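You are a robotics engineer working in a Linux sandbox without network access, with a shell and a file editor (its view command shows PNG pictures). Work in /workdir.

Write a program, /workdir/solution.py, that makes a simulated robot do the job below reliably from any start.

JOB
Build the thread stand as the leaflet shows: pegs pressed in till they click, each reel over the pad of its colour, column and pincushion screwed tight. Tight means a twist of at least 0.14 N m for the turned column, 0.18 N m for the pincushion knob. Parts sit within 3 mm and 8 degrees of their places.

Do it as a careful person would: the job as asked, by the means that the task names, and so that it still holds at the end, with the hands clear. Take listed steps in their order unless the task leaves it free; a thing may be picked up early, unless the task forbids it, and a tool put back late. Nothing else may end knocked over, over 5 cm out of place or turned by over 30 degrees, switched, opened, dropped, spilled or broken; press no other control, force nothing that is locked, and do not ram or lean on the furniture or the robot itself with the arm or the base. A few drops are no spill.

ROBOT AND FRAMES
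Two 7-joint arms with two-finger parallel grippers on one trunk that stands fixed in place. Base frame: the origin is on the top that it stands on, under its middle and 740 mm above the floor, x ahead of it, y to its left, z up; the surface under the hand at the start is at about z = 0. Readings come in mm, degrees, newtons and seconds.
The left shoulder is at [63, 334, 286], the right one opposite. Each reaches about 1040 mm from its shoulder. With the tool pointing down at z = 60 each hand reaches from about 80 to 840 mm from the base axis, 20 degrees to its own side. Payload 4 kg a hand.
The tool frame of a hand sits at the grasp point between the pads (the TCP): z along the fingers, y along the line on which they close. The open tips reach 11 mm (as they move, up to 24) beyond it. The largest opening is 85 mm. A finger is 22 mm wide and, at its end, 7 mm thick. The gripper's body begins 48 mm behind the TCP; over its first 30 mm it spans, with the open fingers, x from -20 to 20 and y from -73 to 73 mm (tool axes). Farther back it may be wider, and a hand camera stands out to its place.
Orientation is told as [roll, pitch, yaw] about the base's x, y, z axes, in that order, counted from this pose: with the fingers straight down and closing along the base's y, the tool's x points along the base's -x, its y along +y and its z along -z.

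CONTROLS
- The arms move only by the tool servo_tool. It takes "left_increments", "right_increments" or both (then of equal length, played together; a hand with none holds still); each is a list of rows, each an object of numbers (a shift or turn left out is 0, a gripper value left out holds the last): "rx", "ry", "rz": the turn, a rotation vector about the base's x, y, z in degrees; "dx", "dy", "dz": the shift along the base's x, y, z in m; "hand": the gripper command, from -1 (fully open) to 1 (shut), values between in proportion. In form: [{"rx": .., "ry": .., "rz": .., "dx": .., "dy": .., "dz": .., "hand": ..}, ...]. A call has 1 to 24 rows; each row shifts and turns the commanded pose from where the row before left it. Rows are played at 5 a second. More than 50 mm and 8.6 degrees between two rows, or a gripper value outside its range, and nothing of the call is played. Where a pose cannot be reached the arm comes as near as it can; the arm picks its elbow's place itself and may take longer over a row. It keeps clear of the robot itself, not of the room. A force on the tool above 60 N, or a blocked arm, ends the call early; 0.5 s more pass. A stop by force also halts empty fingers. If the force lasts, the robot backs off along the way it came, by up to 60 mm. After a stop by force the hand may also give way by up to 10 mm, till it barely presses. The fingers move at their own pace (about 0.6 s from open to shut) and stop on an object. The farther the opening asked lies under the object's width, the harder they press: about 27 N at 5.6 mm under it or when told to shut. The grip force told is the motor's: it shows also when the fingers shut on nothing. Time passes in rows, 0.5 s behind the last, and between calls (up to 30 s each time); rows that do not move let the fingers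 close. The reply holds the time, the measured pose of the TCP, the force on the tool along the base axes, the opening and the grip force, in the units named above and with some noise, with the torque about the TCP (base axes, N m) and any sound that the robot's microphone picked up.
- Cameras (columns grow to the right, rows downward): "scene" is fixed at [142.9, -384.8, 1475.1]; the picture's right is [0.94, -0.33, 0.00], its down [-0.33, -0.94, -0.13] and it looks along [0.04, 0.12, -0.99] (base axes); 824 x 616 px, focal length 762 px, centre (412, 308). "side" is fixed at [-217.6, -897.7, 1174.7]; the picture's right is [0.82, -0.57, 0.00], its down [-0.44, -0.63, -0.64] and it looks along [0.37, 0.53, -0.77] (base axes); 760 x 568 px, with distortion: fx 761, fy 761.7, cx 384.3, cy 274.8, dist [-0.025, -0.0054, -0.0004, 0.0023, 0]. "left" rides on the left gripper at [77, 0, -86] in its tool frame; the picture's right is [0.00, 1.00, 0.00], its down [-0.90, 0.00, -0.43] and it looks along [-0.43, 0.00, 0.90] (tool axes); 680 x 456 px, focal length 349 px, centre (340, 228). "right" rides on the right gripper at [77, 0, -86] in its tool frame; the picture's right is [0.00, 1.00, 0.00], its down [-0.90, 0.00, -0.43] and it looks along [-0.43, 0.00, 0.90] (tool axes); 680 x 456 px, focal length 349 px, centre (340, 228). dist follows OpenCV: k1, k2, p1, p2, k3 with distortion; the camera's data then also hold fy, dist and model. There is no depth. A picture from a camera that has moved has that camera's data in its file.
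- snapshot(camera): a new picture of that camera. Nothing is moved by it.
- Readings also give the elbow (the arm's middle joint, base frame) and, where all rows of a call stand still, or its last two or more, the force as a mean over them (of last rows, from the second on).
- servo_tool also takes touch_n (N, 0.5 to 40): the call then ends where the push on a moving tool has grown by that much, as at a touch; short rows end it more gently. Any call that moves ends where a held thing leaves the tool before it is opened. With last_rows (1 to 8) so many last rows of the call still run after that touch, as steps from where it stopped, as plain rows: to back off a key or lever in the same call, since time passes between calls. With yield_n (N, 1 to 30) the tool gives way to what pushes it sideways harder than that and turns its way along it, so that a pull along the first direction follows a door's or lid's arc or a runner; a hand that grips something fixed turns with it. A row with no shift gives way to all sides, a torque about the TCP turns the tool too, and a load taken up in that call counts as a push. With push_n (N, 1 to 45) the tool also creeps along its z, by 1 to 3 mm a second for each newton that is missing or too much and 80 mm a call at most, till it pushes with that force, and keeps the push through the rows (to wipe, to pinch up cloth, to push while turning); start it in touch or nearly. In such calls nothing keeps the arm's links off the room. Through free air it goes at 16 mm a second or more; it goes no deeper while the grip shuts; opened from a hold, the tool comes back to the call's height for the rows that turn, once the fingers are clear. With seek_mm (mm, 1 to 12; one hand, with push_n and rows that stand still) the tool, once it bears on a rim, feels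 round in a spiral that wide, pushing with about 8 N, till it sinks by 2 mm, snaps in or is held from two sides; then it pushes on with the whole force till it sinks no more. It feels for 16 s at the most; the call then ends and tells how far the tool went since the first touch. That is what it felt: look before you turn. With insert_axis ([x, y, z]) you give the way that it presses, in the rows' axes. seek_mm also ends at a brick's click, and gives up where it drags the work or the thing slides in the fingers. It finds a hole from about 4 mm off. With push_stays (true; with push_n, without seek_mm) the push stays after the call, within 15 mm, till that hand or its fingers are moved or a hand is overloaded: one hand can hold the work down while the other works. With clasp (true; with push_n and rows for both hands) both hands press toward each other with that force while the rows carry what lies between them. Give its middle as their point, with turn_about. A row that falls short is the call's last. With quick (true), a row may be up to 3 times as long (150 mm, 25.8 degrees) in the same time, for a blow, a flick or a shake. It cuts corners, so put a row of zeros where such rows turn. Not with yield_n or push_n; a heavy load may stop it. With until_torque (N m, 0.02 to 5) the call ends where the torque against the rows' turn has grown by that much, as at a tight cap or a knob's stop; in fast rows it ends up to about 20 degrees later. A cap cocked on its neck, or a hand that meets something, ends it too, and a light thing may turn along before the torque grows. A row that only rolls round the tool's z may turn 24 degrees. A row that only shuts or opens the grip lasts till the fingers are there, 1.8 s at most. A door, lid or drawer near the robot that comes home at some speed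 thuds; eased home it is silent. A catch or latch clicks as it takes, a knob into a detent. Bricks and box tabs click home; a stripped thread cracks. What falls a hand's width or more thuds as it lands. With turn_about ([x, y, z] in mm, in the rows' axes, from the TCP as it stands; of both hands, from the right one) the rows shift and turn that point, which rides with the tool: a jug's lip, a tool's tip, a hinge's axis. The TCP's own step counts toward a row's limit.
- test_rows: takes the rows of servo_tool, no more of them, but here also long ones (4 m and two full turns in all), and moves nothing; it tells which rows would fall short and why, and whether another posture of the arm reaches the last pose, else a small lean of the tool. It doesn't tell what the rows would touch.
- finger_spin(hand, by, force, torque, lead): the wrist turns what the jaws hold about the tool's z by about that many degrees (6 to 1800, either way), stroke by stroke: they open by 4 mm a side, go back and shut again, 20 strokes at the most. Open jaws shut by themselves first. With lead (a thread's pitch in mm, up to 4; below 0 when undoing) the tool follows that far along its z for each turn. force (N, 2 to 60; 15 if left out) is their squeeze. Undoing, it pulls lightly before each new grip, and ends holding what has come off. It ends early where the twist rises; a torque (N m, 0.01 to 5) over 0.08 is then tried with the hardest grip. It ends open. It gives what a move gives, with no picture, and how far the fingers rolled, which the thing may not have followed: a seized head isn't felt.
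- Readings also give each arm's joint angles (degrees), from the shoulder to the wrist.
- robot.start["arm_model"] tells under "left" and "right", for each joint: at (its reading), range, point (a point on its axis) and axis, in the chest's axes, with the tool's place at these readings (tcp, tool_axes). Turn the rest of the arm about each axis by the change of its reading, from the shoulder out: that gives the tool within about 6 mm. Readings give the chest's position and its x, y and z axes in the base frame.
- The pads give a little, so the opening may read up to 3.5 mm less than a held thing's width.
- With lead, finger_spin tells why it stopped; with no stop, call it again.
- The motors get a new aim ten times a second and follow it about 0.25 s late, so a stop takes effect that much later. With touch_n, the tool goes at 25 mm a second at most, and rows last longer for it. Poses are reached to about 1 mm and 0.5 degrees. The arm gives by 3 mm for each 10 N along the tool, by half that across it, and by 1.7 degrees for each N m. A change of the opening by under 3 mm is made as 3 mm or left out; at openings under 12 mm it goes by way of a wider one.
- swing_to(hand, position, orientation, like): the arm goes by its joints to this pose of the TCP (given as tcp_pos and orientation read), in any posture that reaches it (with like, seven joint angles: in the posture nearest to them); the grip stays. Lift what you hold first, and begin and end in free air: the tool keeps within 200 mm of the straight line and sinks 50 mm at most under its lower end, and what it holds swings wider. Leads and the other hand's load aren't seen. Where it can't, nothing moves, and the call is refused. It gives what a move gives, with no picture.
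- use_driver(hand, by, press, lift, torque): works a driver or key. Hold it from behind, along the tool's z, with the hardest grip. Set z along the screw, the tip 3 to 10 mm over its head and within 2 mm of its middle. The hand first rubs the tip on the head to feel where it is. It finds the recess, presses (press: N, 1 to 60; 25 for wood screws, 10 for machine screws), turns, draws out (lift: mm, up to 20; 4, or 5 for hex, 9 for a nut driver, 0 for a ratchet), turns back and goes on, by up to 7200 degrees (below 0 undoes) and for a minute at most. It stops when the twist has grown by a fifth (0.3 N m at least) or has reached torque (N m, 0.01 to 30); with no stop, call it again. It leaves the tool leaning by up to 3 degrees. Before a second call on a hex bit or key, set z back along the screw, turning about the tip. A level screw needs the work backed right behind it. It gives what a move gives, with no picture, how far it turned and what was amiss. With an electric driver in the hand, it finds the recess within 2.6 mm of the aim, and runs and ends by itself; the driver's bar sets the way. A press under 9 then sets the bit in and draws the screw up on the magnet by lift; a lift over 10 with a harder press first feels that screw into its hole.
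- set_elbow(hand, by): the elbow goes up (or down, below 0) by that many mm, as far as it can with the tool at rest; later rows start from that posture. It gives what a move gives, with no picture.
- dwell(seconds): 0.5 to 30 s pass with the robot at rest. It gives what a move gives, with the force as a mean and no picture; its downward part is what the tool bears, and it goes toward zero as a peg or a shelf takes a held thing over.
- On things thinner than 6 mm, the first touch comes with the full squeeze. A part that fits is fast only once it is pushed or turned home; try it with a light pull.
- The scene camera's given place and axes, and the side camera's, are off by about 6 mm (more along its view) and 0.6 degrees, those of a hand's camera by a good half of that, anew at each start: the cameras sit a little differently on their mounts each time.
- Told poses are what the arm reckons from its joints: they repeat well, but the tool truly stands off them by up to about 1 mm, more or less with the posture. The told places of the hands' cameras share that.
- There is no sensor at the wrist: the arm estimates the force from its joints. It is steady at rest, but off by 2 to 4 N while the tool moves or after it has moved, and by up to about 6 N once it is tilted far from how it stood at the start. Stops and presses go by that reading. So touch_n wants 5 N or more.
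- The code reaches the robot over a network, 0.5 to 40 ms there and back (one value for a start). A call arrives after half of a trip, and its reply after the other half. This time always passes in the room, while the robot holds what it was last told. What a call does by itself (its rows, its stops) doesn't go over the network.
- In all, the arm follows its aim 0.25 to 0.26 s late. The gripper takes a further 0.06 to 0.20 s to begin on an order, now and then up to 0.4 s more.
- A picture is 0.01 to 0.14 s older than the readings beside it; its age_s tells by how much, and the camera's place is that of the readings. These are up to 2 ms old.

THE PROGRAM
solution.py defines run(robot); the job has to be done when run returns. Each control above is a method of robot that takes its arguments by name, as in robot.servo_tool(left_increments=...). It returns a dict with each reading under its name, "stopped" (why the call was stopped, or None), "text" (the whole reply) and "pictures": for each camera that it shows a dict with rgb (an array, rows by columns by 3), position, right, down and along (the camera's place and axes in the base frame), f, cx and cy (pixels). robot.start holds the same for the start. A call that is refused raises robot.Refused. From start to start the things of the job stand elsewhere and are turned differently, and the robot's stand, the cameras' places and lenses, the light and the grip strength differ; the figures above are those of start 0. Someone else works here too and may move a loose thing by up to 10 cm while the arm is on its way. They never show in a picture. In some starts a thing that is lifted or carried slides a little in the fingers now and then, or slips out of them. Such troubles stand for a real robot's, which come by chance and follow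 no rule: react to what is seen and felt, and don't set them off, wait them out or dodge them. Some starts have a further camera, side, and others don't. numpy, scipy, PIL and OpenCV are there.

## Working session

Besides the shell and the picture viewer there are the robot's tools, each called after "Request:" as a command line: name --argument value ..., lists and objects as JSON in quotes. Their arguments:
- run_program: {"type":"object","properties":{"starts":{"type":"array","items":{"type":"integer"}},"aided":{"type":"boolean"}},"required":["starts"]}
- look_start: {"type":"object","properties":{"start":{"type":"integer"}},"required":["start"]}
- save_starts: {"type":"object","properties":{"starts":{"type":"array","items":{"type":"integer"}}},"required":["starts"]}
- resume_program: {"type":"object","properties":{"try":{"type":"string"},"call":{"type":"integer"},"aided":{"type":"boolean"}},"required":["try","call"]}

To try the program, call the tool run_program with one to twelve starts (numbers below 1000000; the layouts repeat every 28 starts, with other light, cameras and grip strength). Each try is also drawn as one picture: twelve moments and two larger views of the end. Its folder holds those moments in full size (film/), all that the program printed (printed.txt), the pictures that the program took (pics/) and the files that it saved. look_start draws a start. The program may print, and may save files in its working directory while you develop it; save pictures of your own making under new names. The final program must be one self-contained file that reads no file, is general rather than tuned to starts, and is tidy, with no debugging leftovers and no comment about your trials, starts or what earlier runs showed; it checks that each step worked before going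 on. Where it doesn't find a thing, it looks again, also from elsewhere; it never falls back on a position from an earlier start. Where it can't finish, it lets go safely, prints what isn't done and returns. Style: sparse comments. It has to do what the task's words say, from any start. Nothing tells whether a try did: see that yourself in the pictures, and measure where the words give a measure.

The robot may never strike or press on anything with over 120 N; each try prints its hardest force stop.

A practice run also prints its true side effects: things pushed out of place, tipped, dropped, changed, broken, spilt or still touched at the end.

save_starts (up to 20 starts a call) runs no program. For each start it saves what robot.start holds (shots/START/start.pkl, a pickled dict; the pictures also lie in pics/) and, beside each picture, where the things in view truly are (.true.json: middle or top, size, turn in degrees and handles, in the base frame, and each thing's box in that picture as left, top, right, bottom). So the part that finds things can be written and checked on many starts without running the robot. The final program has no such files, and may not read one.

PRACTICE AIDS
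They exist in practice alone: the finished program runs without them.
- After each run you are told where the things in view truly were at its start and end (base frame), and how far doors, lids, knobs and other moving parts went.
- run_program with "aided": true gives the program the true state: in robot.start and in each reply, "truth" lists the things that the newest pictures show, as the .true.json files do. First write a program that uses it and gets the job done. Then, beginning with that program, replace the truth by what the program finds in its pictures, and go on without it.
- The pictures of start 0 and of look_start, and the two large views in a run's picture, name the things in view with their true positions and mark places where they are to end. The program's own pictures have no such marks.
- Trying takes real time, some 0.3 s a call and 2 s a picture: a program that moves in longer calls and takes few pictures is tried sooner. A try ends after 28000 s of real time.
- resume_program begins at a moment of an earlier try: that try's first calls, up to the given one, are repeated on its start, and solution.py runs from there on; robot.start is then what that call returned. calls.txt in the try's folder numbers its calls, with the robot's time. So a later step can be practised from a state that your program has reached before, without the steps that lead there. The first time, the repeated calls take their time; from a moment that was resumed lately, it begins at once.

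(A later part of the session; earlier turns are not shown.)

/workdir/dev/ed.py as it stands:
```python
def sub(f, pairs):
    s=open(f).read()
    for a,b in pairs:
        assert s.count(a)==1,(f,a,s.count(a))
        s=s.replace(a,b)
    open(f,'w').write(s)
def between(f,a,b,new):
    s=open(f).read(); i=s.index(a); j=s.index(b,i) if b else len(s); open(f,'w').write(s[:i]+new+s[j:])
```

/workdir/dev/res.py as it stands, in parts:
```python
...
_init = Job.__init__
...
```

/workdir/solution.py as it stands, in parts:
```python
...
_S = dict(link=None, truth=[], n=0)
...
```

```bash
cd /workdir; ls; ls dev; cat dev/res.py; cat dev/mk.sh; cat dev/dbg.py; ls runs | tail -20
```

```text
dev
dev_bak1
dev_bak2
keep
my
pics
runs
shots
solution.py
start0
base0.py
collect.py
colours.pkl
data.py
dbg.py
dropped.pkl
drops.py
e1.py
e2.py
e3.py
e4.py
e5.py
e6.py
ed.py
f1.out
f2.out
fake.py
final.py
held.py
inject.py
lib.py
meas.py
mk.sh
mont.py
o1
o2
ortho.py
p1_geom.py
p2a_view.py
p2b_find.py
p2c_scene.py
p3_arm.py
p4_plan.py
p5_job.py
pr.sh
res.py
s1.py
shapefit.py
show.sh
t0.py
t1.py
t10.py
t11.py
t12.py
t13.py
t14.py
t15.py
t16.py
t17.py
t18.py
t19.py
t2.py
t20.py
t21.py
t22.py
t23.py
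t24.py
t25.py
t26.py
t27.py
t28.py
t29.py
t3.py
t30.py
t31.py
t32.py
t33.py
t34.py
t35.py
t36.py
t37.py
t38.py
t39.py
t4.py
t40.py
t41.py
t5.py
t6.out
t6.py
t7.py
t8.py
t9.py
t_plan.py
truthlib.py
worlds.pkl

# ---- resume
_init = Job.__init__
def _i(self, robot):
    if 'arm_model' not in robot.start: robot.start['arm_model'] = {'left': {'point': [[60, 330, 0]]}, 'right': {'point': [[60, -330, 0]]}}
    _init(self, robot)
    for s in STEPS:
        if PRESET(s): self.scene.mounted[s] = s.home; self.done.append(s)
    self.unfold = self.recover
    def build(_b=self.build):
        keep = _G['STAGES']
        class Stages(tuple):
            def __iter__(s):
                import sys
                if sys._getframe(1).f_code.co_name == 'build': return iter([[x for x in st if not PRESET(x)] for st in keep[:UPTO]])
                return iter(keep)
        _G['STAGES'] = Stages(keep); _b()
    self.build = build
Job.__init__ = _i
#!/bin/bash
cd /workdir/dev; cat p1_geom.py p3_arm.py p2a_view.py p2b_find.py p2c_scene.py p4_plan.py p5_job.py > final.py
if [ "$1" = final ]; then cp final.py ../solution.py; else cat final.py dbg.py > ../solution.py; fi
python -m pyflakes ../solution.py 2>/dev/null || python -c "compile(open('../solution.py').read(),'s','exec')"; wc -l ../solution.py


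# ---- development log
import os, pickle, traceback, time as _time
np.set_printoptions(precision=1, suppress=True, linewidth=200)
_log = open('log.txt', 'w', buffering=1)
_S = dict(link=None, truth=[], n=0)
def LOG(*a): print('[%.0f]' % _S['link'].now['time_s'], *a, file=_log)
_call = Link.call
def _c(self, name, **k):
    _S['link'] = self
    r = _call(self, name, **k)
    if name != 'test_rows': _S['n'] += 1
    if name == 'snapshot':
        _S['truth'] = r.get('truth') or []; _S['pic'] = _S.get('pic', 0) + 1
        LOG('   pic', _S['pic'], k['camera'])
    heard = [l for l in r['text'].splitlines() if l.startswith('heard')]
    h = k.get('hand') or next((x.split('_')[0] for x in k if x.endswith('increments')), None)
    if name == 'test_rows':
        if 'fall short' in r['text'] or not _S.get('tr'): LOG('   test_rows', r['text'][:300].replace('\n', ' | ')); _S['tr'] = 1
    elif h and (r['stopped'] or heard or name != 'servo_tool' or len(k) > 1):
        LOG('   #%d' % _S['n'], name, h[0], {a: b for a, b in k.items() if 'incr' not in a and a not in ('hand', 'like', 'position', 'orientation')}, np.array(r[h + '_tcp_pos']), 'F', np.array(r[h + '_ft_force']), 'Tz %.2f' % r[h + '_torque'][2], 'w', r[h + '_width'], (r['stopped'] or '')[:75], heard or '',
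            [l for l in r['text'].splitlines() if l.startswith(('fingers', 'strokes', 'stopped:'))] if name == 'finger_spin' else '')
    return r
Link.call = _c
def _tr(thing):
    key = {'peg': 'peg', 'column': 'column', 'dish': 'dish', 'knob': 'knob', 'foot': 'foot'}.get(thing.name, thing.name.split()[0] + ' cotton')
    c = [t for t in _S['truth'] if key in t['name']]
    mid = thing.middle
    if not c: return '%s %s t%.1f' % (thing.name, mid, thing.tilt)
    t = min(c, key=lambda t: np.linalg.norm(np.array(t['centre']) - mid))
    return '%s %s t%.1f err %s tt%d' % (thing.name, mid, thing.tilt, mid - t['centre'], t['tilt'])
def _wrap(owner, name, after=None, before=None):
    f = owner[name] if isinstance(owner, dict) else getattr(owner, name)
    def g(*a, **k):
        if before: before(*a, **k)
        r = f(*a, **k)
        if after: after(r, *a, **k)
        return r
    if isinstance(owner, dict): owner[name] = g
    else: setattr(owner, name, g)
_G = run.__globals__
_fit = fit
def _f(*a, **k):
    r = _fit(*a, **k); _S.setdefault('sup', []).append(round(float(r[1]), 2)); return r
_G['fit'] = _f
def _sup():
    s = _S.get('sup', []); _S['sup'] = []; return s[-12:]
_wrap(_G, 'best_refit', lambda r, *a: LOG('  refit', _tr(r[0][0]), 'S%.2f' % r[1], 'moved', r[0][0].middle - a[0][0].middle, len(_sup())))
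_wrap(_G, 'fit_held', lambda r, held, view, *a: LOG('  held', _tr(r[0].carried(view.pose)), 'base', r[0].base, 'was', held.base, 'tilt %.1f' % heading(np.array([-r[0].axis[2], r[0].axis[0]])), 'S%.2f' % r[1], len(_sup())))
_wrap(_G, 'fit_height', lambda r, *a: LOG('  height %.1f' % r[0].base[2], _tr(r[0]), _sup()))
_wrap(Scene, 'fit_foot', lambda r, s, *a, **k: LOG('  foot', _tr(s.foot.pieces()[0]), 'turn %.1f' % s.foot.turn, _sup()), lambda *a, **k: _sup())
_wrap(Scene, 'find_foot', lambda r, s, *a, **k: LOG('  foot found', r, r and _tr(s.foot.pieces()[0]), _sup()), lambda *a, **k: _sup())
_wrap(Job, 'calibrate', lambda r, j, arm: LOG('  trim', arm.name, j.eyes[arm].trim, _sup()))
_wrap(Scene, 'find_parts', lambda r, s, *a: LOG('  parts', len(s.loose), *['%s%s/%.0f%s' % (p.part.name[:3], p.part.middle.round().astype(int).tolist(), p.part.tilt, '' if p.clear else '?%.2f' % p.support) for p in r[::-1]], 'ground', s.ground.right, s.ground.left, s.ground.far, len(_sup())))
_wrap(Job, 'install', before=lambda j, step: LOG('STEP', step, 'call', _S['n']))
_wrap(Job, 'survey', before=lambda j: LOG('SURVEY', 'call', _S['n']))
_wrap(Job, 'close_in', before=lambda j, g, p: LOG(' grasp', g.arm.name, 'spin', g.spin, 'lean', g.lean, g.flip, g.seat, 'q', g.arm.read('joint angles').round()))
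_wrap(Job, 'carry', lambda r, j, arm, t, c: LOG(' carried', t.base, 'spin', r, 'w', arm.read('width'), 'q', arm.read('joint angles').round()))
_wrap(Job, 'press', before=lambda j, arm, s, f: LOG(' press', arm.name, f))
_wrap(Job, 'regrip', before=lambda j, arm, s: LOG(' regrip'))
_wrap(Job, 'put_down', before=lambda j, arm, t: LOG(' put_down', t.base, t.axis))
_wrap(Room, 'route', lambda r, room, a, b, *x, **k: r is None and LOG('   no route', room.arm.name, a[0], b[0]))
_wrap(Job, 'recover', before=lambda j: LOG('TROUBLE', traceback.format_exc().splitlines()[-1], [l.split(', ')[-1] for l in traceback.format_exc().splitlines() if 'File' in l]))
_run = run
def run(robot):
    t0 = _time.time()
    try: _run(robot)
    except Exception: print(traceback.format_exc()[-900:])
    print('sim %.0f s, real %.0f s' % (_S['link'].now['time_s'], _time.time() - t0))
018_start110
018_start111
018_start112
018_start113
018_start114
018_start115
018_start116
018_start117
018_start118
019_start119
019_start120
019_start121
019_start122
019_start123
019_start124
019_start125
019_start126
019_start127
019_start128
020_start114
```

```bash
cd /workdir/dev; python - <<'E'
from ed import sub
sub('res.py', [("    _init(self, robot)\n", "    _init(self, robot)\n    _S['link'] = self.link\n")])
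E
./mk.sh; cat res.py >> ../solution.py; echo "PRESET = lambda s: s.shape is PEG and s.pad != 'white'; UPTO = 1" >> ../solution.py; cat show.sh; cat p5_job.py
```

```text
2082 ../solution.py
show () 
{ 
    grep -v "   pic" $1/log.txt | awk -F'[][]' -v a=$2 -v b=$3 '$2>=a && $2<=b' | sed "s/<run_path>.//; s/stopped in row/row/; s/'in build', 'in g', //; s/'in g', //g; s/  */ /g" | cut -c1-${4:-210}
}


# ---------------------------------------------------------------- the job

INNER_STATIONS = ((360, 280, 0), (305, 280, 0), (360, 90, -15), (230, 90, -15))
OUTER_STATIONS = ((340, 500, 15), (200, 560, 10))
SURVEY_CHANGES = ((0, 0, 310, 0), (-25, -45, 265, 25), (-10, -20, 270, -25))
SKEWS = (0, -18, 18, -34, 34)
TOUCH = 7.0
SETBACKS = 10


class Job:
    def __init__(self, robot):
        self.link, self.scene = Link(robot), Scene()
        self.arms = [Arm(self.link, name) for name in ('left', 'right')]
        self.eyes = {arm: Eye() for arm in self.arms}
        self.done, self.failed_grasps = [], set()
        self.surveys, self.setbacks, self.lost, self.last_seen = 0, 0, True, []

    # ------------------------------------------------------------ moving and looking

    def other(self, arm):
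        return self.arms[arm is self.arms[0]]

    def parking(self, arm):
        wall = self.scene.ground.left if arm.side > 0 else -self.scene.ground.right
        turn = arm.side * np.degrees(np.arcsin(np.clip((wall - abs(arm.shoulder[1]) - 110) / 385, -0.15, 0.8)))
        return upright(arm.shoulder * [1, 1, 0] + 280 * flat(turn) + UP * 270, turn)

    def room(self, arm, without=None):
        other = self.other(arm)
        return Room(arm, self.scene.ground, trunk(self.arms) + other.body(self.parking(other)), self.scene.things(), without)

    def park(self, arm):
        if not arm.parked:
            opening = None if arm.held else 14.0
            arm.travel(self.route(arm, self.parking(arm), opening) or arm.arc(arm.aim, self.parking(arm)), opening)
            arm.straighten()
            arm.parked = True

    def route(self, arm, pose, opening=None):
        width = arm.held.shape.width if arm.held else max(arm.opening, opening or 0)
        return self.room(arm).route(arm.aim, pose, width, arm.held)

    def go(self, arm, pose, opening=None, onward=()):
        """Travels to the pose, if there is a free way there and the arm can follow it and the onward poses."""
        self.park(self.other(arm))
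        arm.straighten()
        poses = self.route(arm, pose, opening)
        if poses is None or not arm.can_follow(poses + list(onward)):
            return False
        arm.travel(poses, opening)
        return True

    def look(self, arm):
        picture = self.link.call('snapshot', camera=arm.name)['pictures'][arm.name]
        bodies = trunk(self.arms) + self.other(arm).body() + [thing.cloud() for thing in self.load(arm)]
        return View(picture, self.eyes[arm], arm.pose, float(arm.read('width')), bodies)

    @staticmethod
    def load(arm):
        return [arm.held.carried(arm.pose)] if arm.held else []

    def unfold(self):
        """Brings both hands before their shoulders, the outer one first."""
        for arm in sorted(self.arms, key=lambda arm: -arm.side * arm.pose[0][1]):
            rest = upright([360, 280 * arm.side, 310], 0)
            p, R = arm.aim
            arm.follow(arm.line(arm.aim, (np.array([min(p[0], 370), p[1], 310]), R)))
            turn = heading(rest[0] - arm.shoulder) - heading(arm.aim[0] - arm.shoulder)
            arm.follow(arm.arc(arm.aim, (rest[0], about(UP, turn) @ R)))
            arm.swing(rest)

    def sweep(self, arm, stations):
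        dx, dy, height, roll = SURVEY_CHANGES[self.surveys % len(SURVEY_CHANGES)]
        views = []
        for x, y, turn in stations:
            pose = upright([x + dx, arm.side * (y + dy), height], arm.side * turn + roll)
            if np.isfinite(arm.strain(*pose)):
                arm.straighten()
                if self.scene.foot and arm.aim[0][2] < 250:
                    arm.travel(self.route(arm, pose) or arm.arc(arm.aim, pose))
                arm.travel(arm.arc(arm.aim, pose), None if arm.held else JAW_SPAN)
                views.append(self.look(arm))
                note_tints(views[-1])
        return views

    def look_round(self, arm, point):
        """Close views of a place, with the hand turned three ways."""
        views, outward = [], heading(point - arm.shoulder)
        for roll, height in ((0, 230), (-75, 170), (75, 155)):
            for out, lift in itertools.product((10, 45, 80, -50), (0, 70)):
                pose = upright(point * [1, 1, 0] + out * flat(outward) + UP * (height + lift), outward + roll)
                if np.isfinite(arm.strain(*pose)) and self.go(arm, pose, None if arm.held else JAW_SPAN):
                    views.append(self.look(arm))
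                    break
        return views

    def survey(self):
        """Looks over the whole table and finds the foot and every part that is still loose."""
        scene, views = self.scene, []
        for arm in sorted(self.arms, key=lambda arm: arm.parked):
            views += self.sweep(arm, INNER_STATIONS[::-1])
        scene.ground = Ground(views, scene.ground)
        for arm, wall in zip(self.arms, (scene.ground.left, -scene.ground.right)):
            try:
                views += self.sweep(arm, [(x, min(y, wall - 140), turn) for x, y, turn in OUTER_STATIONS if wall > 560])
            except Stopped:
                scene.ground.felt[arm.side > 0] = arm.pose[0][1] + 60 * arm.side
                raise
        scene.ground = Ground(views, scene.ground)
        self.surveys += 1
        if not scene.find_foot(views):
            raise Trouble('the foot is not to be seen')
        for arm in self.arms:
            if not self.eyes[arm].trim.any():
                self.calibrate(arm)
        scene.ground.fit_boards(views)
        self.find_parts(views)
        self.lost = False

    def find_parts(self, views):
        """Finds the loose parts, and looks closer where those needed next are doubtful or may be hidden."""
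        scene, visited = self.scene, []
        wanted = [step.name for step in STEPS if step not in scene.mounted]
        for arm in self.arms:
            if arm.held:
                wanted.remove(arm.held.name)
        needed = [name for name in wanted if name in [step.name for step in scene.open_steps()]]
        for _ in range(3):
            found = [sighting for sighting in scene.find_parts(views, wanted) if sighting.part.name in needed]
            places = [sighting.part.middle for sighting in found if not sighting.clear and sighting.support < 0.78]
            if len(found) < len(needed):
                places += [scene.foot.base, *self.last_seen]
            count = len(views)
            for place in places:
                if all(gap(place, earlier) > 70 for earlier in visited):
                    visited.append(place)
                    arms = sorted(self.arms, key=lambda arm: abs(gap(place, arm.shoulder) - 430))
                    views += self.look_round(arms[0], place) or self.look_round(arms[1], place)
            if len(views) == count:
                break
        scene.adopt()

    def calibrate(self, arm):
        """Learns how the hand's camera sits, from close views of the foot."""
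        views, eye = self.look_round(arm, self.scene.foot.base), self.eyes[arm]
        for slack in (7.0, 2.0):
            foot, support, trim = self.scene.fitted_foot(self.scene.foot, views, slack=slack, trimmed=True)
            if len(views) < 2 or support < 0.5:
                eye.trim = np.zeros(6)
                raise Trouble(f'the {arm.name} camera could not be checked on the foot')
            self.scene.foot, eye.trim = foot, eye.trim + trim

    # ------------------------------------------------------------ picking up

    def free_spots(self, thing, most=10):
        """Free places on the table, spread out, the nearest to the thing first."""
        spots = self.scene.ground.spots()
        for other in self.scene.things(thing):
            spots = spots[gap(spots, other.middle) > other.shape.radius + 70]
        chosen = []
        for spot in spots[np.argsort(gap(spots, thing.middle))]:
            if all(gap(spot, other) > 70 for other in chosen) and min(gap(spot, arm.shoulder) for arm in self.arms) > 280:
                chosen.append(spot)
        return chosen[:most]

    def resting_places(self, thing, spots, drop=3.0):
        """The thing upright on each spot, and lying just over it in each direction."""
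        stood = [thing.at(spot, UP) for spot in spots if thing.shape is not PEG]
        laid = [lying(thing.name, thing.shape, turn) for turn in np.arange(0, 360, 45.0) if thing.shape.lies]
        return stood, [part.at(part.base + spot + UP * drop) for spot in spots for part in laid]

    def plans(self, step, thing):
        """Grasps with their targets: None for the stand, else a place from which the part can be taken better."""
        rooms = [self.room(arm, thing) for arm in self.arms]
        shape = thing.shape

        def leans(thing):
            return (30, 45, 60) if thing.tilt > 50 and shape.lies else shape.leans

        def grasps(thing):
            return [room.side_grasps(thing, leans(thing), shape.seats[:1]) for room in rooms]

        def transfers(grasps, thing, targets):
            found = [(cost + 0.5 * grasp.arm.parked, grasp, target)
                     for room, free in zip(rooms, grasps) for cost, grasp, target in room.transfers(free, thing, targets)]
            return [entry[1:] for entry in sorted(found, key=lambda entry: entry[0])]

        def direct(grasps, thing):
            found = [] if step.twist and thing.tilt > 50 else transfers(grasps, thing, [step.on(self.scene.foot, step.rest)])
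            return [(grasp, None) for grasp, _ in found]

        usual = grasps(thing)
        yield from direct(usual, thing)
        stood, laid = self.resting_places(thing, self.free_spots(thing))
        stood = [place for place in stood if direct(grasps(place), place)]
        yield from transfers(usual, thing, stood)
        if thing.tilt > 50:
            tight = [room.side_grasps(thing, (30, 45, 60, 75, 90, 120), shape.seats, SKEWS) + room.end_grasps(thing) for room in rooms]
        else:
            tight = [room.side_grasps(thing, shape.leans, shape.seats, (0,)) for room in rooms]
        yield from transfers(tight, thing, stood) + direct(tight, thing)
        for place in laid if any(tight) else []:
            then = grasps(place)
            if direct(then, place) or transfers(then, place, stood):
                yield from transfers(tight, thing, [place])

    def clearings(self, thing, stuck):
        """Grasps with targets that take a standing part away from one that cannot be reached."""
        stood, _ = self.resting_places(thing, [spot for spot in self.free_spots(thing, 16) if gap(spot, stuck.middle) > 170])
        for room in (self.room(arm, thing) for arm in self.arms):
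            grasps = room.side_grasps(thing, thing.shape.leans, thing.shape.seats[:1])
            yield from (entry[1:] for entry in room.transfers(grasps, thing, stood))

    def options(self, step):
        """Parts with grasps and targets: the step's own, then those that stand in their way."""
        scene = self.scene
        parts = [part for part in scene.loose if part[0].name == step.name]
        for part in sorted(parts, key=lambda part: (not scene.on_foot(part[0]), part[0].tilt > 50, gap(part[0].base, scene.foot.base))):
            yield from ((part, *plan) for plan in self.plans(step, part[0]))
        for stuck, *_ in parts:
            for part in sorted(scene.loose, key=lambda part: gap(part[0].middle, stuck.middle)):
                if part not in parts and part[0].tilt < 20 and gap(part[0].middle, stuck.middle) < 130:
                    yield from ((part, *plan) for plan in self.clearings(part[0], stuck))
        self.lost = True
        raise Trouble(f'the {step.name} is ' + ('out of reach' if parts else 'not to be seen'))

    def fetch(self, step):
        """Picks up the step's part in a way that lets it be fitted."""
        for _ in range(6):
            arm, target = self.pick_up(step)
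            if target is None:
                return arm
            if not self.put_down(arm, target):
                self.put_aside(arm)
        raise Trouble(f'the {step.name} does not come to lie so that it can be fitted')

    def pick_up(self, step):
        for part, grasp, target in self.options(step):
            key = step, grasp.arm.name, grasp.flip, grasp.seat, grasp.spin, grasp.lean, grasp.skew, tuple(part[0].middle // 30)
            pose = grasp.pose(part[0], self.scene.ground)
            hover = pose[0] + Grasp.way(pose) * rise(part[0]), pose[1]
            if key not in self.failed_grasps and self.go(grasp.arm, hover, grasp.gape, [pose]):
                self.last_seen = [part[0].middle]
                self.close_in(grasp, part)
                self.failed_grasps.add(key)
                self.take(grasp, part)
                self.failed_grasps.remove(key)
                return grasp.arm, target

    def close_in(self, grasp, part):
        """Looks at the part from just above its grasp, until the hand stands right."""
        arm, scene = grasp.arm, self.scene
        for _ in range(3):
            view, near = self.look(arm), [thing for thing in scene.near(part[0]) if thing not in part and thing.shape is not SOCKET]
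            things, support = best_refit(part, view, near)
            if support < (0.6 if part[0].shape is PEG else 0.5) or likeness(things[:1], [view], scene.ground, near + things[1:])[0] < 0:
                self.lost = True
                raise Trouble(f'the {part[0].name} is not where it was')
            part[:] = [scene.ground.bearing(things[0])] + things[1:]
            pose = grasp.pose(part[0], scene.ground)
            hover = pose[0] + Grasp.way(pose) * rise(part[0]), pose[1]
            near_enough = np.linalg.norm(hover[0] - arm.aim[0]) < 4 and np.linalg.norm(rotvec(hover[1] @ arm.aim[1].T)) < 3
            arm.travel(arm.line(arm.aim, hover))
            if near_enough:
                return

    def take(self, grasp, part):
        arm, thing, scene = grasp.arm, part[0], self.scene
        pose, hover = grasp.pose(thing, scene.ground), arm.aim
        self.lost = True
        if arm.follow(arm.line(arm.aim, pose), touch_n=TOUCH) and np.linalg.norm(arm.pose[0] - pose[0]) > 3:
            raise Trouble(f'the fingers met something on the way to the {thing.name}')
        arm.settle(pose, np.zeros(3), 0.5)
        if grasp.shape is PEG and thing.tilt > 50 and arm.follow(arm.line(arm.aim, arm.shifted(-UP * 3), step=0.5), touch_n=5.0):
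            arm.follow([arm.shifted(UP * 0.8)])
        if not arm.grips(grasp.shape, arm.jaws(0.0)):
            raise Trouble(f'the fingers did not get hold of the {thing.name}')
        arm.held = grasp.hold(thing, arm.pose)
        scene.loose.remove(part)
        scene.sockets += part[1:]
        arm.travel(arm.line(arm.aim, arm.shifted(hover[0] - pose[0]), step=25.0))
        self.lost = False
        self.check_hold(arm)

    def check_hold(self, arm):
        if not arm.grips(arm.held.shape, arm.read('width')):
            name, arm.held, self.lost = arm.held.name, None, True
            raise Trouble(f'the {name} slipped out of the fingers')

    # ------------------------------------------------------------ putting down

    def carry(self, arm, target, clearance):
        """Brings the held part over the target; returns the hand's spin about it."""
        for _, spin, pose in self.room(arm).placings(arm.held, target):
            if self.go(arm, (pose[0] + UP * clearance, pose[1]), onward=[pose]):
                self.check_hold(arm)
                return spin
        return None

    def let_go(self, arm):
        shape, arm.held = arm.held.shape, None
        arm.jaws(Grasp.opening(shape))
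        arm.aim = arm.pose

    def withdraw(self, arm, height=70.0):
        arm.travel(arm.line(arm.aim, arm.shifted(Grasp.way(arm.aim) * height), step=25.0))

    def put_down(self, arm, target):
        """Sets the held part on a free place of the table, if there is a way there."""
        spin = self.carry(arm, target, 45.0)
        if spin is None:
            return False
        if arm.held.shape is arm.held.shape.plain:
            held, support = fit_held(arm.held, self.look(arm))
            arm.held = held if support > 0.5 else arm.held
        pose = set_down(arm.held, target, spin)
        arm.travel(arm.line(arm.aim, (pose[0] + UP * 15, pose[1])))
        arm.follow(arm.line(arm.aim, (pose[0] - UP * 18, pose[1]), step=3.0), touch_n=5.0)
        self.check_hold(arm)
        self.let_go(arm)
        self.scene.loose.append([target.at(target.base - UP * target.cloud()[:, 2].min())])
        self.withdraw(arm)
        return True

    def put_aside(self, arm):
        """Gets rid of the held part: on a free place if there is a way to one, else on what lies below it."""
        thing = self.load(arm)[0]
        thing.shape = thing.shape.plain
        for drop in (3.0, 9.0, 18.0):
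            if any(self.put_down(arm, place) for place in sum(self.resting_places(thing, self.free_spots(thing), drop), [])):
                return
        arm.follow(arm.line(arm.aim, arm.shifted(-UP * thing.cloud()[:, 2].min()), step=5.0), touch_n=5.0)
        self.let_go(arm)
        self.lost = True
        self.withdraw(arm)

    # ------------------------------------------------------------ fitting

    def aim_at(self, arm, step, touched):
        """Finds the foot and the held part in one picture."""
        view = self.look(arm)
        arm.held, support = fit_held(arm.held, view, touched)
        if support < 0.5:
            self.put_aside(arm)
            raise Trouble(f'the {step.name} lay askew in the fingers')
        if not self.scene.fit_foot(view, self.load(arm)):
            self.lost = True
            raise Trouble('the foot is not where it was')

    def mount(self, arm, step):
        """Lowers the held part into its place."""
        scene = self.scene
        spin = self.carry(arm, step.on(scene.foot, step.rest), step.entry - step.rest + 25)
        if spin is None:
            self.put_aside(arm)
            raise Trouble(f'there is no way to bring the {step.name} to the stand')

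        def pose_at(height):
            return set_down(arm.held, step.on(scene.foot, height), spin)

        def height(held=None):
            return (held or arm.held).carried(arm.pose).base[2] - scene.foot.base[2]

        def lower(to, touch):
            return arm.follow(arm.line(arm.aim, arm.shifted(UP * (to - height())), step=4.0), touch_n=touch)

        def felt(held):
            """The hold, slid so that the part's end lies at the height of the entry."""
            return held.at(held.base + arm.pose[1].T @ UP * (step.entry - 0.7 - height(held)))

        expected, entered = arm.held, max(step.entry - 6, step.rest + 2.5)
        self.aim_at(arm, step, False)
        if step.shape in (PEG, COLUMN, KNOB) and np.linalg.norm(arm.held.base - expected.base) > 2.5:
            # One picture cannot tell a slide from a tilt, so the part feels for its height beside the hole.
            p, R = pose_at(step.entry + 20)
            arm.travel(arm.line(arm.aim, (p + 9 * R[:, 1], R)))
            arm.held = felt(expected) if lower(step.entry - 22, TOUCH) else expected
            arm.travel(arm.line(arm.aim, pose_at(step.entry + 25)))
            self.check_hold(arm)
            self.aim_at(arm, step, True)
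        for attempt in range(4):
            arm.travel(arm.line(arm.aim, pose_at(step.entry + 20)))
            if not lower(step.entry + 3.5, TOUCH):
                arm.settle(pose_at(step.entry + 3.5), arm.held.base)
                lower(step.rest - 3, TOUCH)
            self.check_hold(arm)
            if height() > entered and attempt >= 2 and step.shape is not KNOB:
                arm.follow([arm.aim] * 4, push_n=10.0, seek_mm=5.0, insert_axis=[0, 0, -1])
            for _ in range(2):
                if step.rest + 1.5 < height() < max(step.entry - 2.5, entered):
                    lower(step.rest - 3, 2 * TOUCH)
            if height() < entered:
                scene.mounted[step] = step.rest
                return
            arm.held = felt(arm.held)
            arm.travel(arm.line(arm.aim, arm.shifted(UP * 25)))
            self.aim_at(arm, step, True)
        self.put_aside(arm)
        raise Trouble(f'the {step} does not go in')

    def press(self, arm, step, force):
        """Presses the part down with the shut fingers."""
        thing = step.on(self.scene.foot, self.scene.mounted[step])
        aside, outward = 0.0 if step.shape is PEG else 12.0, heading(thing.base - arm.shoulder)
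        for turn in sorted(SPINS, key=lambda turn: abs(wrap(turn - outward))):
            pose = upright(thing.top + UP * (tip_reach(0.0) + 3) + aside * flat(turn), turn)
            if self.go(arm, (pose[0] + UP * 25, pose[1]), 0.0, [pose]):
                arm.travel(arm.line(arm.aim, pose))
                arm.settle(pose, np.zeros(3), 0.5)
                arm.follow(arm.line(arm.aim, arm.shifted(-UP * 14), step=2.0), touch_n=TOUCH)
                # Under load the hand creeps away from its shoulder, which would jam a peg.
                arm.follow(arm.line(arm.aim, arm.shifted(-flat(outward) * force / 6), step=force / 72), push_n=force)
                arm.follow([arm.shifted(UP * 25)] * 2)
                arm.aim = arm.pose
                arm.travel(arm.line(arm.aim, (pose[0] + UP * 35, pose[1])), Grasp.opening(step.shape))
                return True
        return False

    def click(self, arm, step):
        """Pushes the peg home, first as it is held, then from above."""
        if arm.held:
            if not self.link.clicked:
                arm.follow(arm.line(arm.aim, arm.shifted(-UP * 8), step=2.0))
            self.let_go(arm)
            self.withdraw(arm)
        for force in (30.0, 44.0, 44.0):
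            if not self.link.clicked:
                self.check_seat(arm, step)
                arm = next((arm for arm in (arm, self.other(arm)) if self.press(arm, step, force)), arm)
        if not self.link.clicked:
            del self.scene.mounted[step]
            self.lost = True
            raise Trouble(f'the {step} has not clicked')

    def regrip(self, arm, step):
        """Puts open fingers round the part, on its axis; returns the arm that could."""
        for arm in (arm, self.other(arm)):
            thing = step.on(self.scene.foot, self.scene.mounted[step])
            for turn in heading(thing.base - arm.shoulder) + np.array([0, 36, -36]):
                seat = UP * (step.shape.seats[0] + tip_reach(step.shape.width) - 12)
                pose = upright(thing.base + seat, turn)
                if self.go(arm, (pose[0] + UP * 70, pose[1]), step.shape.width + 14, [pose]):
                    self.check_seat(arm, step)
                    pose = upright(step.on(self.scene.foot, self.scene.mounted[step]).base + seat, turn)
                    arm.travel(arm.line(arm.aim, (pose[0] + UP * 60, pose[1])))
                    if arm.follow(arm.line(arm.aim, pose), touch_n=TOUCH):
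                        raise Trouble(f'the fingers met something on the way to the {step}')
                    arm.settle(pose, np.zeros(3))
                    return arm
        raise Trouble(f'the {step} cannot be reached from above')

    def screw(self, arm, step):
        """Turns the part until its twist is reached and it is seen to be down."""
        held = arm.held
        if held and (angle(held.axis, -UP) > 2 or abs(held.base[0]) > 1.2):
            self.let_go(arm)
            self.withdraw(arm)
        if not arm.held:
            arm = self.regrip(arm, step)
        arm.held, tight = None, False
        for _ in range(5):
            reply = arm.spin(by=720, lead=PITCH, torque=step.twist)
            tight = 'torque asked for' in reply['text']
            if tight or arm.opening < 5:
                break
        self.withdraw(arm)
        arm.unwind()
        self.scene.mounted[step] = step.home
        self.check_seat(arm, step)
        if not tight or self.scene.mounted[step] != step.home:
            raise Trouble(f'the {step} is not screwed tight')

    def check_seat(self, arm, step):
        """Sees that the part sits in its place, and how high."""
        scene, view = self.scene, self.look(arm)
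        if not scene.fit_foot(view, [step.on(scene.foot, scene.mounted[step])], without=step):
            self.lost = True
            raise Trouble('the foot is not where it was')
        thing, support = fit_height(step.on(scene.foot, step.home), view, scene.stand(without=step), step.entry - step.home)
        if support < 0.45:
            del scene.mounted[step]
            self.lost = True
            raise Trouble(f'the {step} is not in its place')
        height = thing.base[2] - scene.foot.base[2]
        scene.mounted[step] = step.home if height < step.home + 2.8 else height

    def install(self, step):
        scene = self.scene
        for arm in self.arms:
            if arm.held and (arm.held.name != step.name or self.setbacks > 1):
                self.put_aside(arm)
        arm = next((arm for arm in self.arms if arm.held), None)
        if step not in scene.mounted:
            arm = arm or self.fetch(step)
            self.link.clicked = False
            self.mount(arm, step)
        elif arm is None:
            arm = self.view_stand(step)
        if step.shape is PEG:
            self.click(arm, step)
        elif step.twist:
            self.screw(arm, step)
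        else:
            if arm.held:
                self.let_go(arm)
                self.withdraw(arm)
            self.check_seat(arm, step)
            if scene.mounted[step] != step.home:
                self.press(arm, step, 12.0)
                raise Trouble(f'the {step} is not down')

    def view_stand(self, step):
        """Brings a hand over the step's place."""
        top = step.on(self.scene.foot, step.home).top
        for arm in sorted(self.arms, key=lambda arm: arm.parked):
            if self.go(arm, upright(top + UP * 80, heading(top - arm.shoulder)), Grasp.opening(step.shape)):
                return arm
        raise Trouble('the stand cannot be reached')

    # ------------------------------------------------------------ the whole

    def recover(self):
        """Brings the hands up into free air, as far as they reach."""
        for arm in self.arms:
            arm.aim = arm.pose
            if arm.held and not arm.grips(arm.held.shape, arm.read('width')):
                arm.held, self.lost = None, True
                self.last_seen.append(arm.aim[0])
            if arm.aim[0][2] < 220:
                if not arm.held and arm.read('grasp_force') > 5:
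                    arm.jaws(min(float(arm.read('width')) + 12, JAW_SPAN))
                lifts = [arm.shifted(Grasp.way(arm.aim) * s) for s in np.linspace(0, min(220 - arm.aim[0][2], 110), 12)]
                top = next((pose for pose in lifts[::-1] if np.isfinite(arm.strain(*pose))), lifts[5])
                arm.follow(arm.line(arm.aim, top, step=25.0) + [top])
                arm.aim = arm.pose
            arm.unwind()

    def next_step(self, queue):
        """A step that is under way, else one whose part has come to lie on the foot, else the first."""
        held = [arm.held.name for arm in self.arms if arm.held]
        in_the_way = [part[0].name for part in self.scene.loose if self.scene.on_foot(part[0])]
        return max(queue, key=lambda step: (step in self.scene.mounted, step.name in held, step.name in in_the_way))

    def build(self):
        self.unfold()
        for stage in STAGES:
            queue = list(stage)
            while queue:
                step = queue[0]
                try:
                    if self.lost:
                        self.survey()
                    step = self.next_step(queue)
                    self.install(step)
                    self.done.append(step)
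                    self.surveys = self.setbacks = 0
                    queue.remove(step)
                except (Trouble, self.link.robot.Refused) as trouble:
                    print(f'Setback: {trouble}.')
                    self.recover()
                    self.setbacks += 1
                    if self.setbacks > SETBACKS:
                        raise GiveUp(f'the {step} could not be fitted')
                    queue.append(queue.pop(queue.index(step)))

    def finish(self):
        """Puts down what is still held and takes the hands away."""
        for arm in self.arms:
            try:
                if arm.held:
                    self.put_aside(arm)
                if self.scene.foot:
                    self.park(arm)
            except (Trouble, GiveUp, self.link.robot.Refused) as trouble:
                print(f'While clearing the hands: {trouble}.')


def run(robot):
    job = Job(robot)
    try:
        job.build()
    except GiveUp as reason:
        print(f'Giving up: {reason}.')
    job.finish()
    left = [str(step) for step in STEPS if step not in job.done]
    print('Not done: ' + ', '.join(left) + '.' if left else 'The thread stand is built.')
```

Request:
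resume_program --try "018_start114" --call 299

```text
start 114: the program ran to its end; ended at 673 s after 110 calls; force stops 0; side effects: none; picture: runs/021_start114/film.png
truly, at the start (base frame, mm): thread stand foot middle [292.0, -70.0, 18.0], turned 73.0 degrees; red cotton reel middle [359.0, 211.0, 31.0], turned -113.0 degrees; yellow cotton reel middle [160.0, 235.0, 23.0], turned 95.0 degrees; green cotton reel middle [377.0, 280.0, 31.0], turned 133.0 degrees; blue cotton reel middle [157.0, 174.0, 15.0], turned 78.0 degrees; white cotton reel middle [164.0, 298.0, 15.0], turned -95.0 degrees; pin dish middle [302.0, -451.0, 16.0], turned -89.0 degrees; wooden peg middle [225.0, -230.0, 42.0], turned -90.0 degrees; wooden peg middle [225.0, -280.0, 42.0], turned -90.0 degrees; wooden peg middle [225.0, -330.0, 42.0], turned -90.0 degrees; wooden peg middle [225.0, -380.0, 42.0], turned -90.0 degrees; wooden peg middle [225.0, -430.0, 42.0], turned -90.0 degrees; turned column middle [300.0, -230.0, 63.0], turned -90.0 degrees; pincushion knob middle [391.0, -220.0, 33.0], turned -128.0 degrees; thread stand leaflet middle [603.0, -21.0, 133.0], turned -84.0 degrees; thread stand board middle [330.0, -330.0, 12.0], turned -90.0 degrees
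truly, at the end (base frame, mm): thread stand foot middle [292.0, -70.0, 18.0], turned 73.0 degrees; red cotton reel middle [359.0, 211.0, 31.0], turned -113.0 degrees; yellow cotton reel middle [160.0, 235.0, 23.0], turned 95.0 degrees; green cotton reel middle [377.0, 280.0, 31.0], turned 133.0 degrees; blue cotton reel middle [157.0, 174.0, 15.0], turned 78.0 degrees; white cotton reel middle [164.0, 298.0, 15.0], turned -95.0 degrees; pin dish middle [301.0, -450.0, 16.0], turned -90.0 degrees; wooden peg middle [344.0, -86.0, 56.0], turned -104.0 degrees; wooden peg middle [324.0, -25.0, 56.0], turned 119.0 degrees; wooden peg middle [259.0, -25.0, 56.0], turned -88.0 degrees; wooden peg middle [240.0, -87.0, 56.0], turned -40.0 degrees; wooden peg middle [293.0, -125.0, 56.0], turned 150.0 degrees; turned column middle [146.0, -49.0, 55.0], turned -90.0 degrees; pincushion knob middle [391.0, -220.0, 33.0], turned -129.0 degrees; thread stand board middle [329.0, -329.0, 12.0], turned -90.0 degrees; reel board middle [330.0, 200.0, 9.0], turned -90.0 degrees
Not done: red reel, yellow reel, green reel, blue reel, white reel, column, dish, knob.
sim 673 s, real 164 s
```

```bash
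cd /workdir/runs; . ../dev/show.sh; show 021_start114 0 9999 200 | tail -60; cd ../dev; ./mk.sh; cat res.py >> ../solution.py; echo "PRESET = lambda s: s.shape is PEG and s.pad != 'blue'; UPTO = 1" >> ../solution.py
```

```text
[483] TROUBLE NoneType: None []
[488] SURVEY call 2
[510] #25 swing_to r {} [ 340.3 -499.7 309.9] F [2. 0. 0.3] Tz 0.08 w 85.3 
[512] foot found True foot [293.3 -71.3 17.5] t0.0 [0.61, 0.61]
[524] #29 swing_to l {} [200.4 429.9 310.2] F [ 0.1 -0.4 0.3] Tz 0.09 w 85.3 
[524] test_rows every row is in reach
[531] #32 swing_to l {} [298.4 -80.6 230.4] F [ 1.1 0.7 -0.3] Tz 0.02 w 85.3 
[541] trim left [-3. -1.5 5.2 -0.2 -0.6 -0.1] [0.93, 0.93]
[549] #39 swing_to l {} [323.5 424.3 269.8] F [0.9 1.2 0.6] Tz 0.03 w 13.5 
[563] trim right [-2.5 0. 4. 0.4 -0. 0.1] [0.93, 0.93]
[563] parts 9 peg[340, -183, 4]/90 gre[378, 281, 30]/1 red[359, 211, 30]/1 blu[157, 176, 16]/89 whi[164, 299, 16]/90 yel[159, 237, 22]/1 col[301, -229, 62]/0 kno[392, -220, 33]/1 dis[302, -451, 16]/0 
[563] STEP peg in the white pad call 46
[591] grasp left spin 135.0 lean 0 False 72 q [ 55. 50. -28. 60. 22. 74. -19.]
[591] refit column [ 297.9 -229.6 62.6] t2.9 S0.84 moved [-2.9 -0.7 0.5] 2
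[592] refit column [ 298.1 -229.6 62.8] t3.7 S0.86 moved [ 0.2 -0. 0.3] 2
[596] #54 servo_tool l {'touch_n': 7.0} [ 298.8 -231.3 91.8] F [ 0.7 -0.9 1.1] Tz 0.03 w 37.5 
[598] put_down [145. -50. 0.] [0. 0. 1.]
[601] carried [145. -50. 0.] spin 300.0 w 24.8 q [ 55. 28. -31. 112. 20. 45. -37.]
[601] held column [145.3 -51.4 100.1] t3.8 base [ 4.9 0.7 83.4] was [-0. -0. 83.8] tilt -3.8 S0.72 8
[604] #60 servo_tool l {'touch_n': 5.0} [145.6 -50.3 83.9] F [ 0.1 -0.9 1.5] Tz 0.11 w 24.8 row 7 (left hand): the force on the tool changed by as much as w 
[609] #63 set_elbow l {'by': 200} [146.1 -50.4 153.9] F [0.8 0.6 0.1] Tz -0.07 w 37.3 
[612] grasp left spin 0.0 lean 0 True -9 q [ 50. 50. -23. 74. 21. 60. 9.]
[612] refit peg [ 336.6 -184.4 3.8] t90.3 S0.94 moved [-3.5 -1.3 0.1] 2
[617] #67 servo_tool l {'touch_n': 7.0} [ 335.9 -175.1 17.2] F [ 0. -0.9 2.7] Tz 0.07 w 81.5 
[620] put_down [121. 74. 7.] [ 0.7 -0.7 0. ]
[625] carried [121. 74. 7.] spin 60.0 w 68.0 q [ 20. 34. -28. 140. -59. 18. -31.]
[628] #72 servo_tool l {'touch_n': 5.0} [145.3 49.4 21.8] F [ 1.4 0. -1. ] Tz -0.08 w 68.0 row 7 (left hand): the force on the tool changed by as much as w 
[642] grasp right spin 180.0 lean -45 True 54 q [ 92. 54. -13. 80. 32. 89. -162.]
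[642] refit peg [147.1 50.2 2.8] t89.4 S0.96 moved [ 2.1 0.2 -1.2] 2
[643] refit peg [147.1 50.6 3.1] t89.1 S0.92 moved [ 0. 0.5 -0.7] 2
[648] #82 servo_tool r {'touch_n': 7.0} [124.1 69.3 25. ] F [1.4 2. 0.1] Tz -0.15 w 20.5 
[650] #84 servo_tool r {'touch_n': 5.0} [125.1 69.2 24.1] F [1.5 1.8 2.5] Tz -0.22 w 20.8 
[659] carried [ 293.2 -123.5 22. ] spin 285.0 w 7.6 q [-13. 32. -11. 135. -56. 46. -21.]
[659] held peg [ 291.5 -121.9 90.4] t1.6 base [27.9 -0.1 60.4] was [29.8 0. 59.1] tilt -43.0 S0.98 8
[659] foot foot [292.2 -68.2 17.5] t0.0 turn -17.6 [0.86]
[662] #91 servo_tool r {'touch_n': 7.0} [ 297. -142.9 98.2] F [ 0.4 1.5 -0.1] Tz 0.10 w 7.6 
[664] #93 servo_tool r {'touch_n': 7.0} [ 297.3 -142.7 86.1] F [1.3 1.7 0.4] Tz 0.05 w 7.6 row 5 (right hand): the force on the tool changed by as much as 
[665] #94 servo_tool r {} [ 297.7 -143.2 83.1] F [ 1.2 0.2 15.9] Tz -0.01 w 7.6 ['heard: snap'] 
2082 ../solution.py
```

Request:
resume_program --try "018_start118" --call 519

```text
start 118: the program ran to its end; ended at 968 s after 21 calls; force stops 0; side effects: none; picture: runs/022_start118/film.png
truly, at the start (base frame, mm): thread stand foot middle [282.0, -112.0, 18.0], turned 113.0 degrees; red cotton reel middle [327.0, 174.0, 31.0], turned 12.0 degrees; yellow cotton reel middle [176.0, 276.0, 31.0], turned 14.0 degrees; green cotton reel middle [236.0, 327.0, 15.0], turned -178.0 degrees; blue cotton reel middle [74.0, 85.0, 23.0], turned 47.0 degrees; white cotton reel middle [179.0, 192.0, 31.0], turned -81.0 degrees; pin dish middle [265.0, -458.0, 16.0], turned -90.0 degrees; wooden peg middle [175.0, -280.0, 42.0], turned -90.0 degrees; wooden peg middle [175.0, -330.0, 42.0], turned -90.0 degrees; wooden peg middle [175.0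, -380.0, 42.0], turned -90.0 degrees; wooden peg middle [175.0, -430.0, 42.0], turned -90.0 degrees; wooden peg middle [175.0, -480.0, 42.0], turned -90.0 degrees; turned column middle [250.0, -280.0, 63.0], turned -90.0 degrees; pincushion knob middle [336.0, -319.0, 33.0], turned 147.0 degrees; thread stand leaflet middle [539.0, -82.0, 133.0], turned -91.0 degrees; thread stand board middle [280.0, -380.0, 12.0], turned -90.0 degrees
truly, at the end (base frame, mm): thread stand foot middle [282.0, -112.0, 18.0], turned 113.0 degrees; yellow cotton reel middle [176.0, 276.0, 31.0], turned 14.0 degrees; green cotton reel middle [236.0, 327.0, 15.0], turned -178.0 degrees; blue cotton reel middle [74.0, 85.0, 23.0], turned 47.0 degrees; white cotton reel middle [179.0, 192.0, 31.0], turned -81.0 degrees; pin dish middle [265.0, -457.0, 16.0], turned -90.0 degrees; wooden peg middle [332.0, -90.0, 56.0], turned -164.0 degrees; wooden peg middle [280.0, 7.0, 4.0], turned -96.0 degrees; wooden peg middle [228.0, -99.0, 56.0], turned -28.0 degrees; wooden peg middle [318.0, -153.0, 56.0], turned -31.0 degrees; wooden peg middle [277.0, -57.0, 56.0], turned 11.0 degrees; turned column middle [250.0, -278.0, 63.0], turned -90.0 degrees; pincushion knob middle [336.0, -318.0, 33.0], turned 147.0 degrees; reel board middle [280.0, 150.0, 9.0], turned -90.0 degrees; thread stand leaflet middle [563.0, -82.0, 133.0], turned -92.0 degrees; thread stand board middle [280.0, -379.0, 12.0], turned -90.0 degrees
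Setback: the left arm fell short.
Setback: the left arm fell short.
Setback: the left arm fell short.
Setback: the left arm fell short.
Setback: the left arm fell short.
Setback: the left arm fell short.
Setback: the left arm fell short.
Setback: the left arm fell short.
Setback: the left arm fell short.
Setback: the left arm fell short.
Setback: the left arm fell short.
Giving up: the peg in the blue pad could not be fitted.
Not done: peg in the blue pad, red reel, yellow reel, green reel, blue reel, white reel, column, dish, knob.
sim 968 s, real 14 s
```

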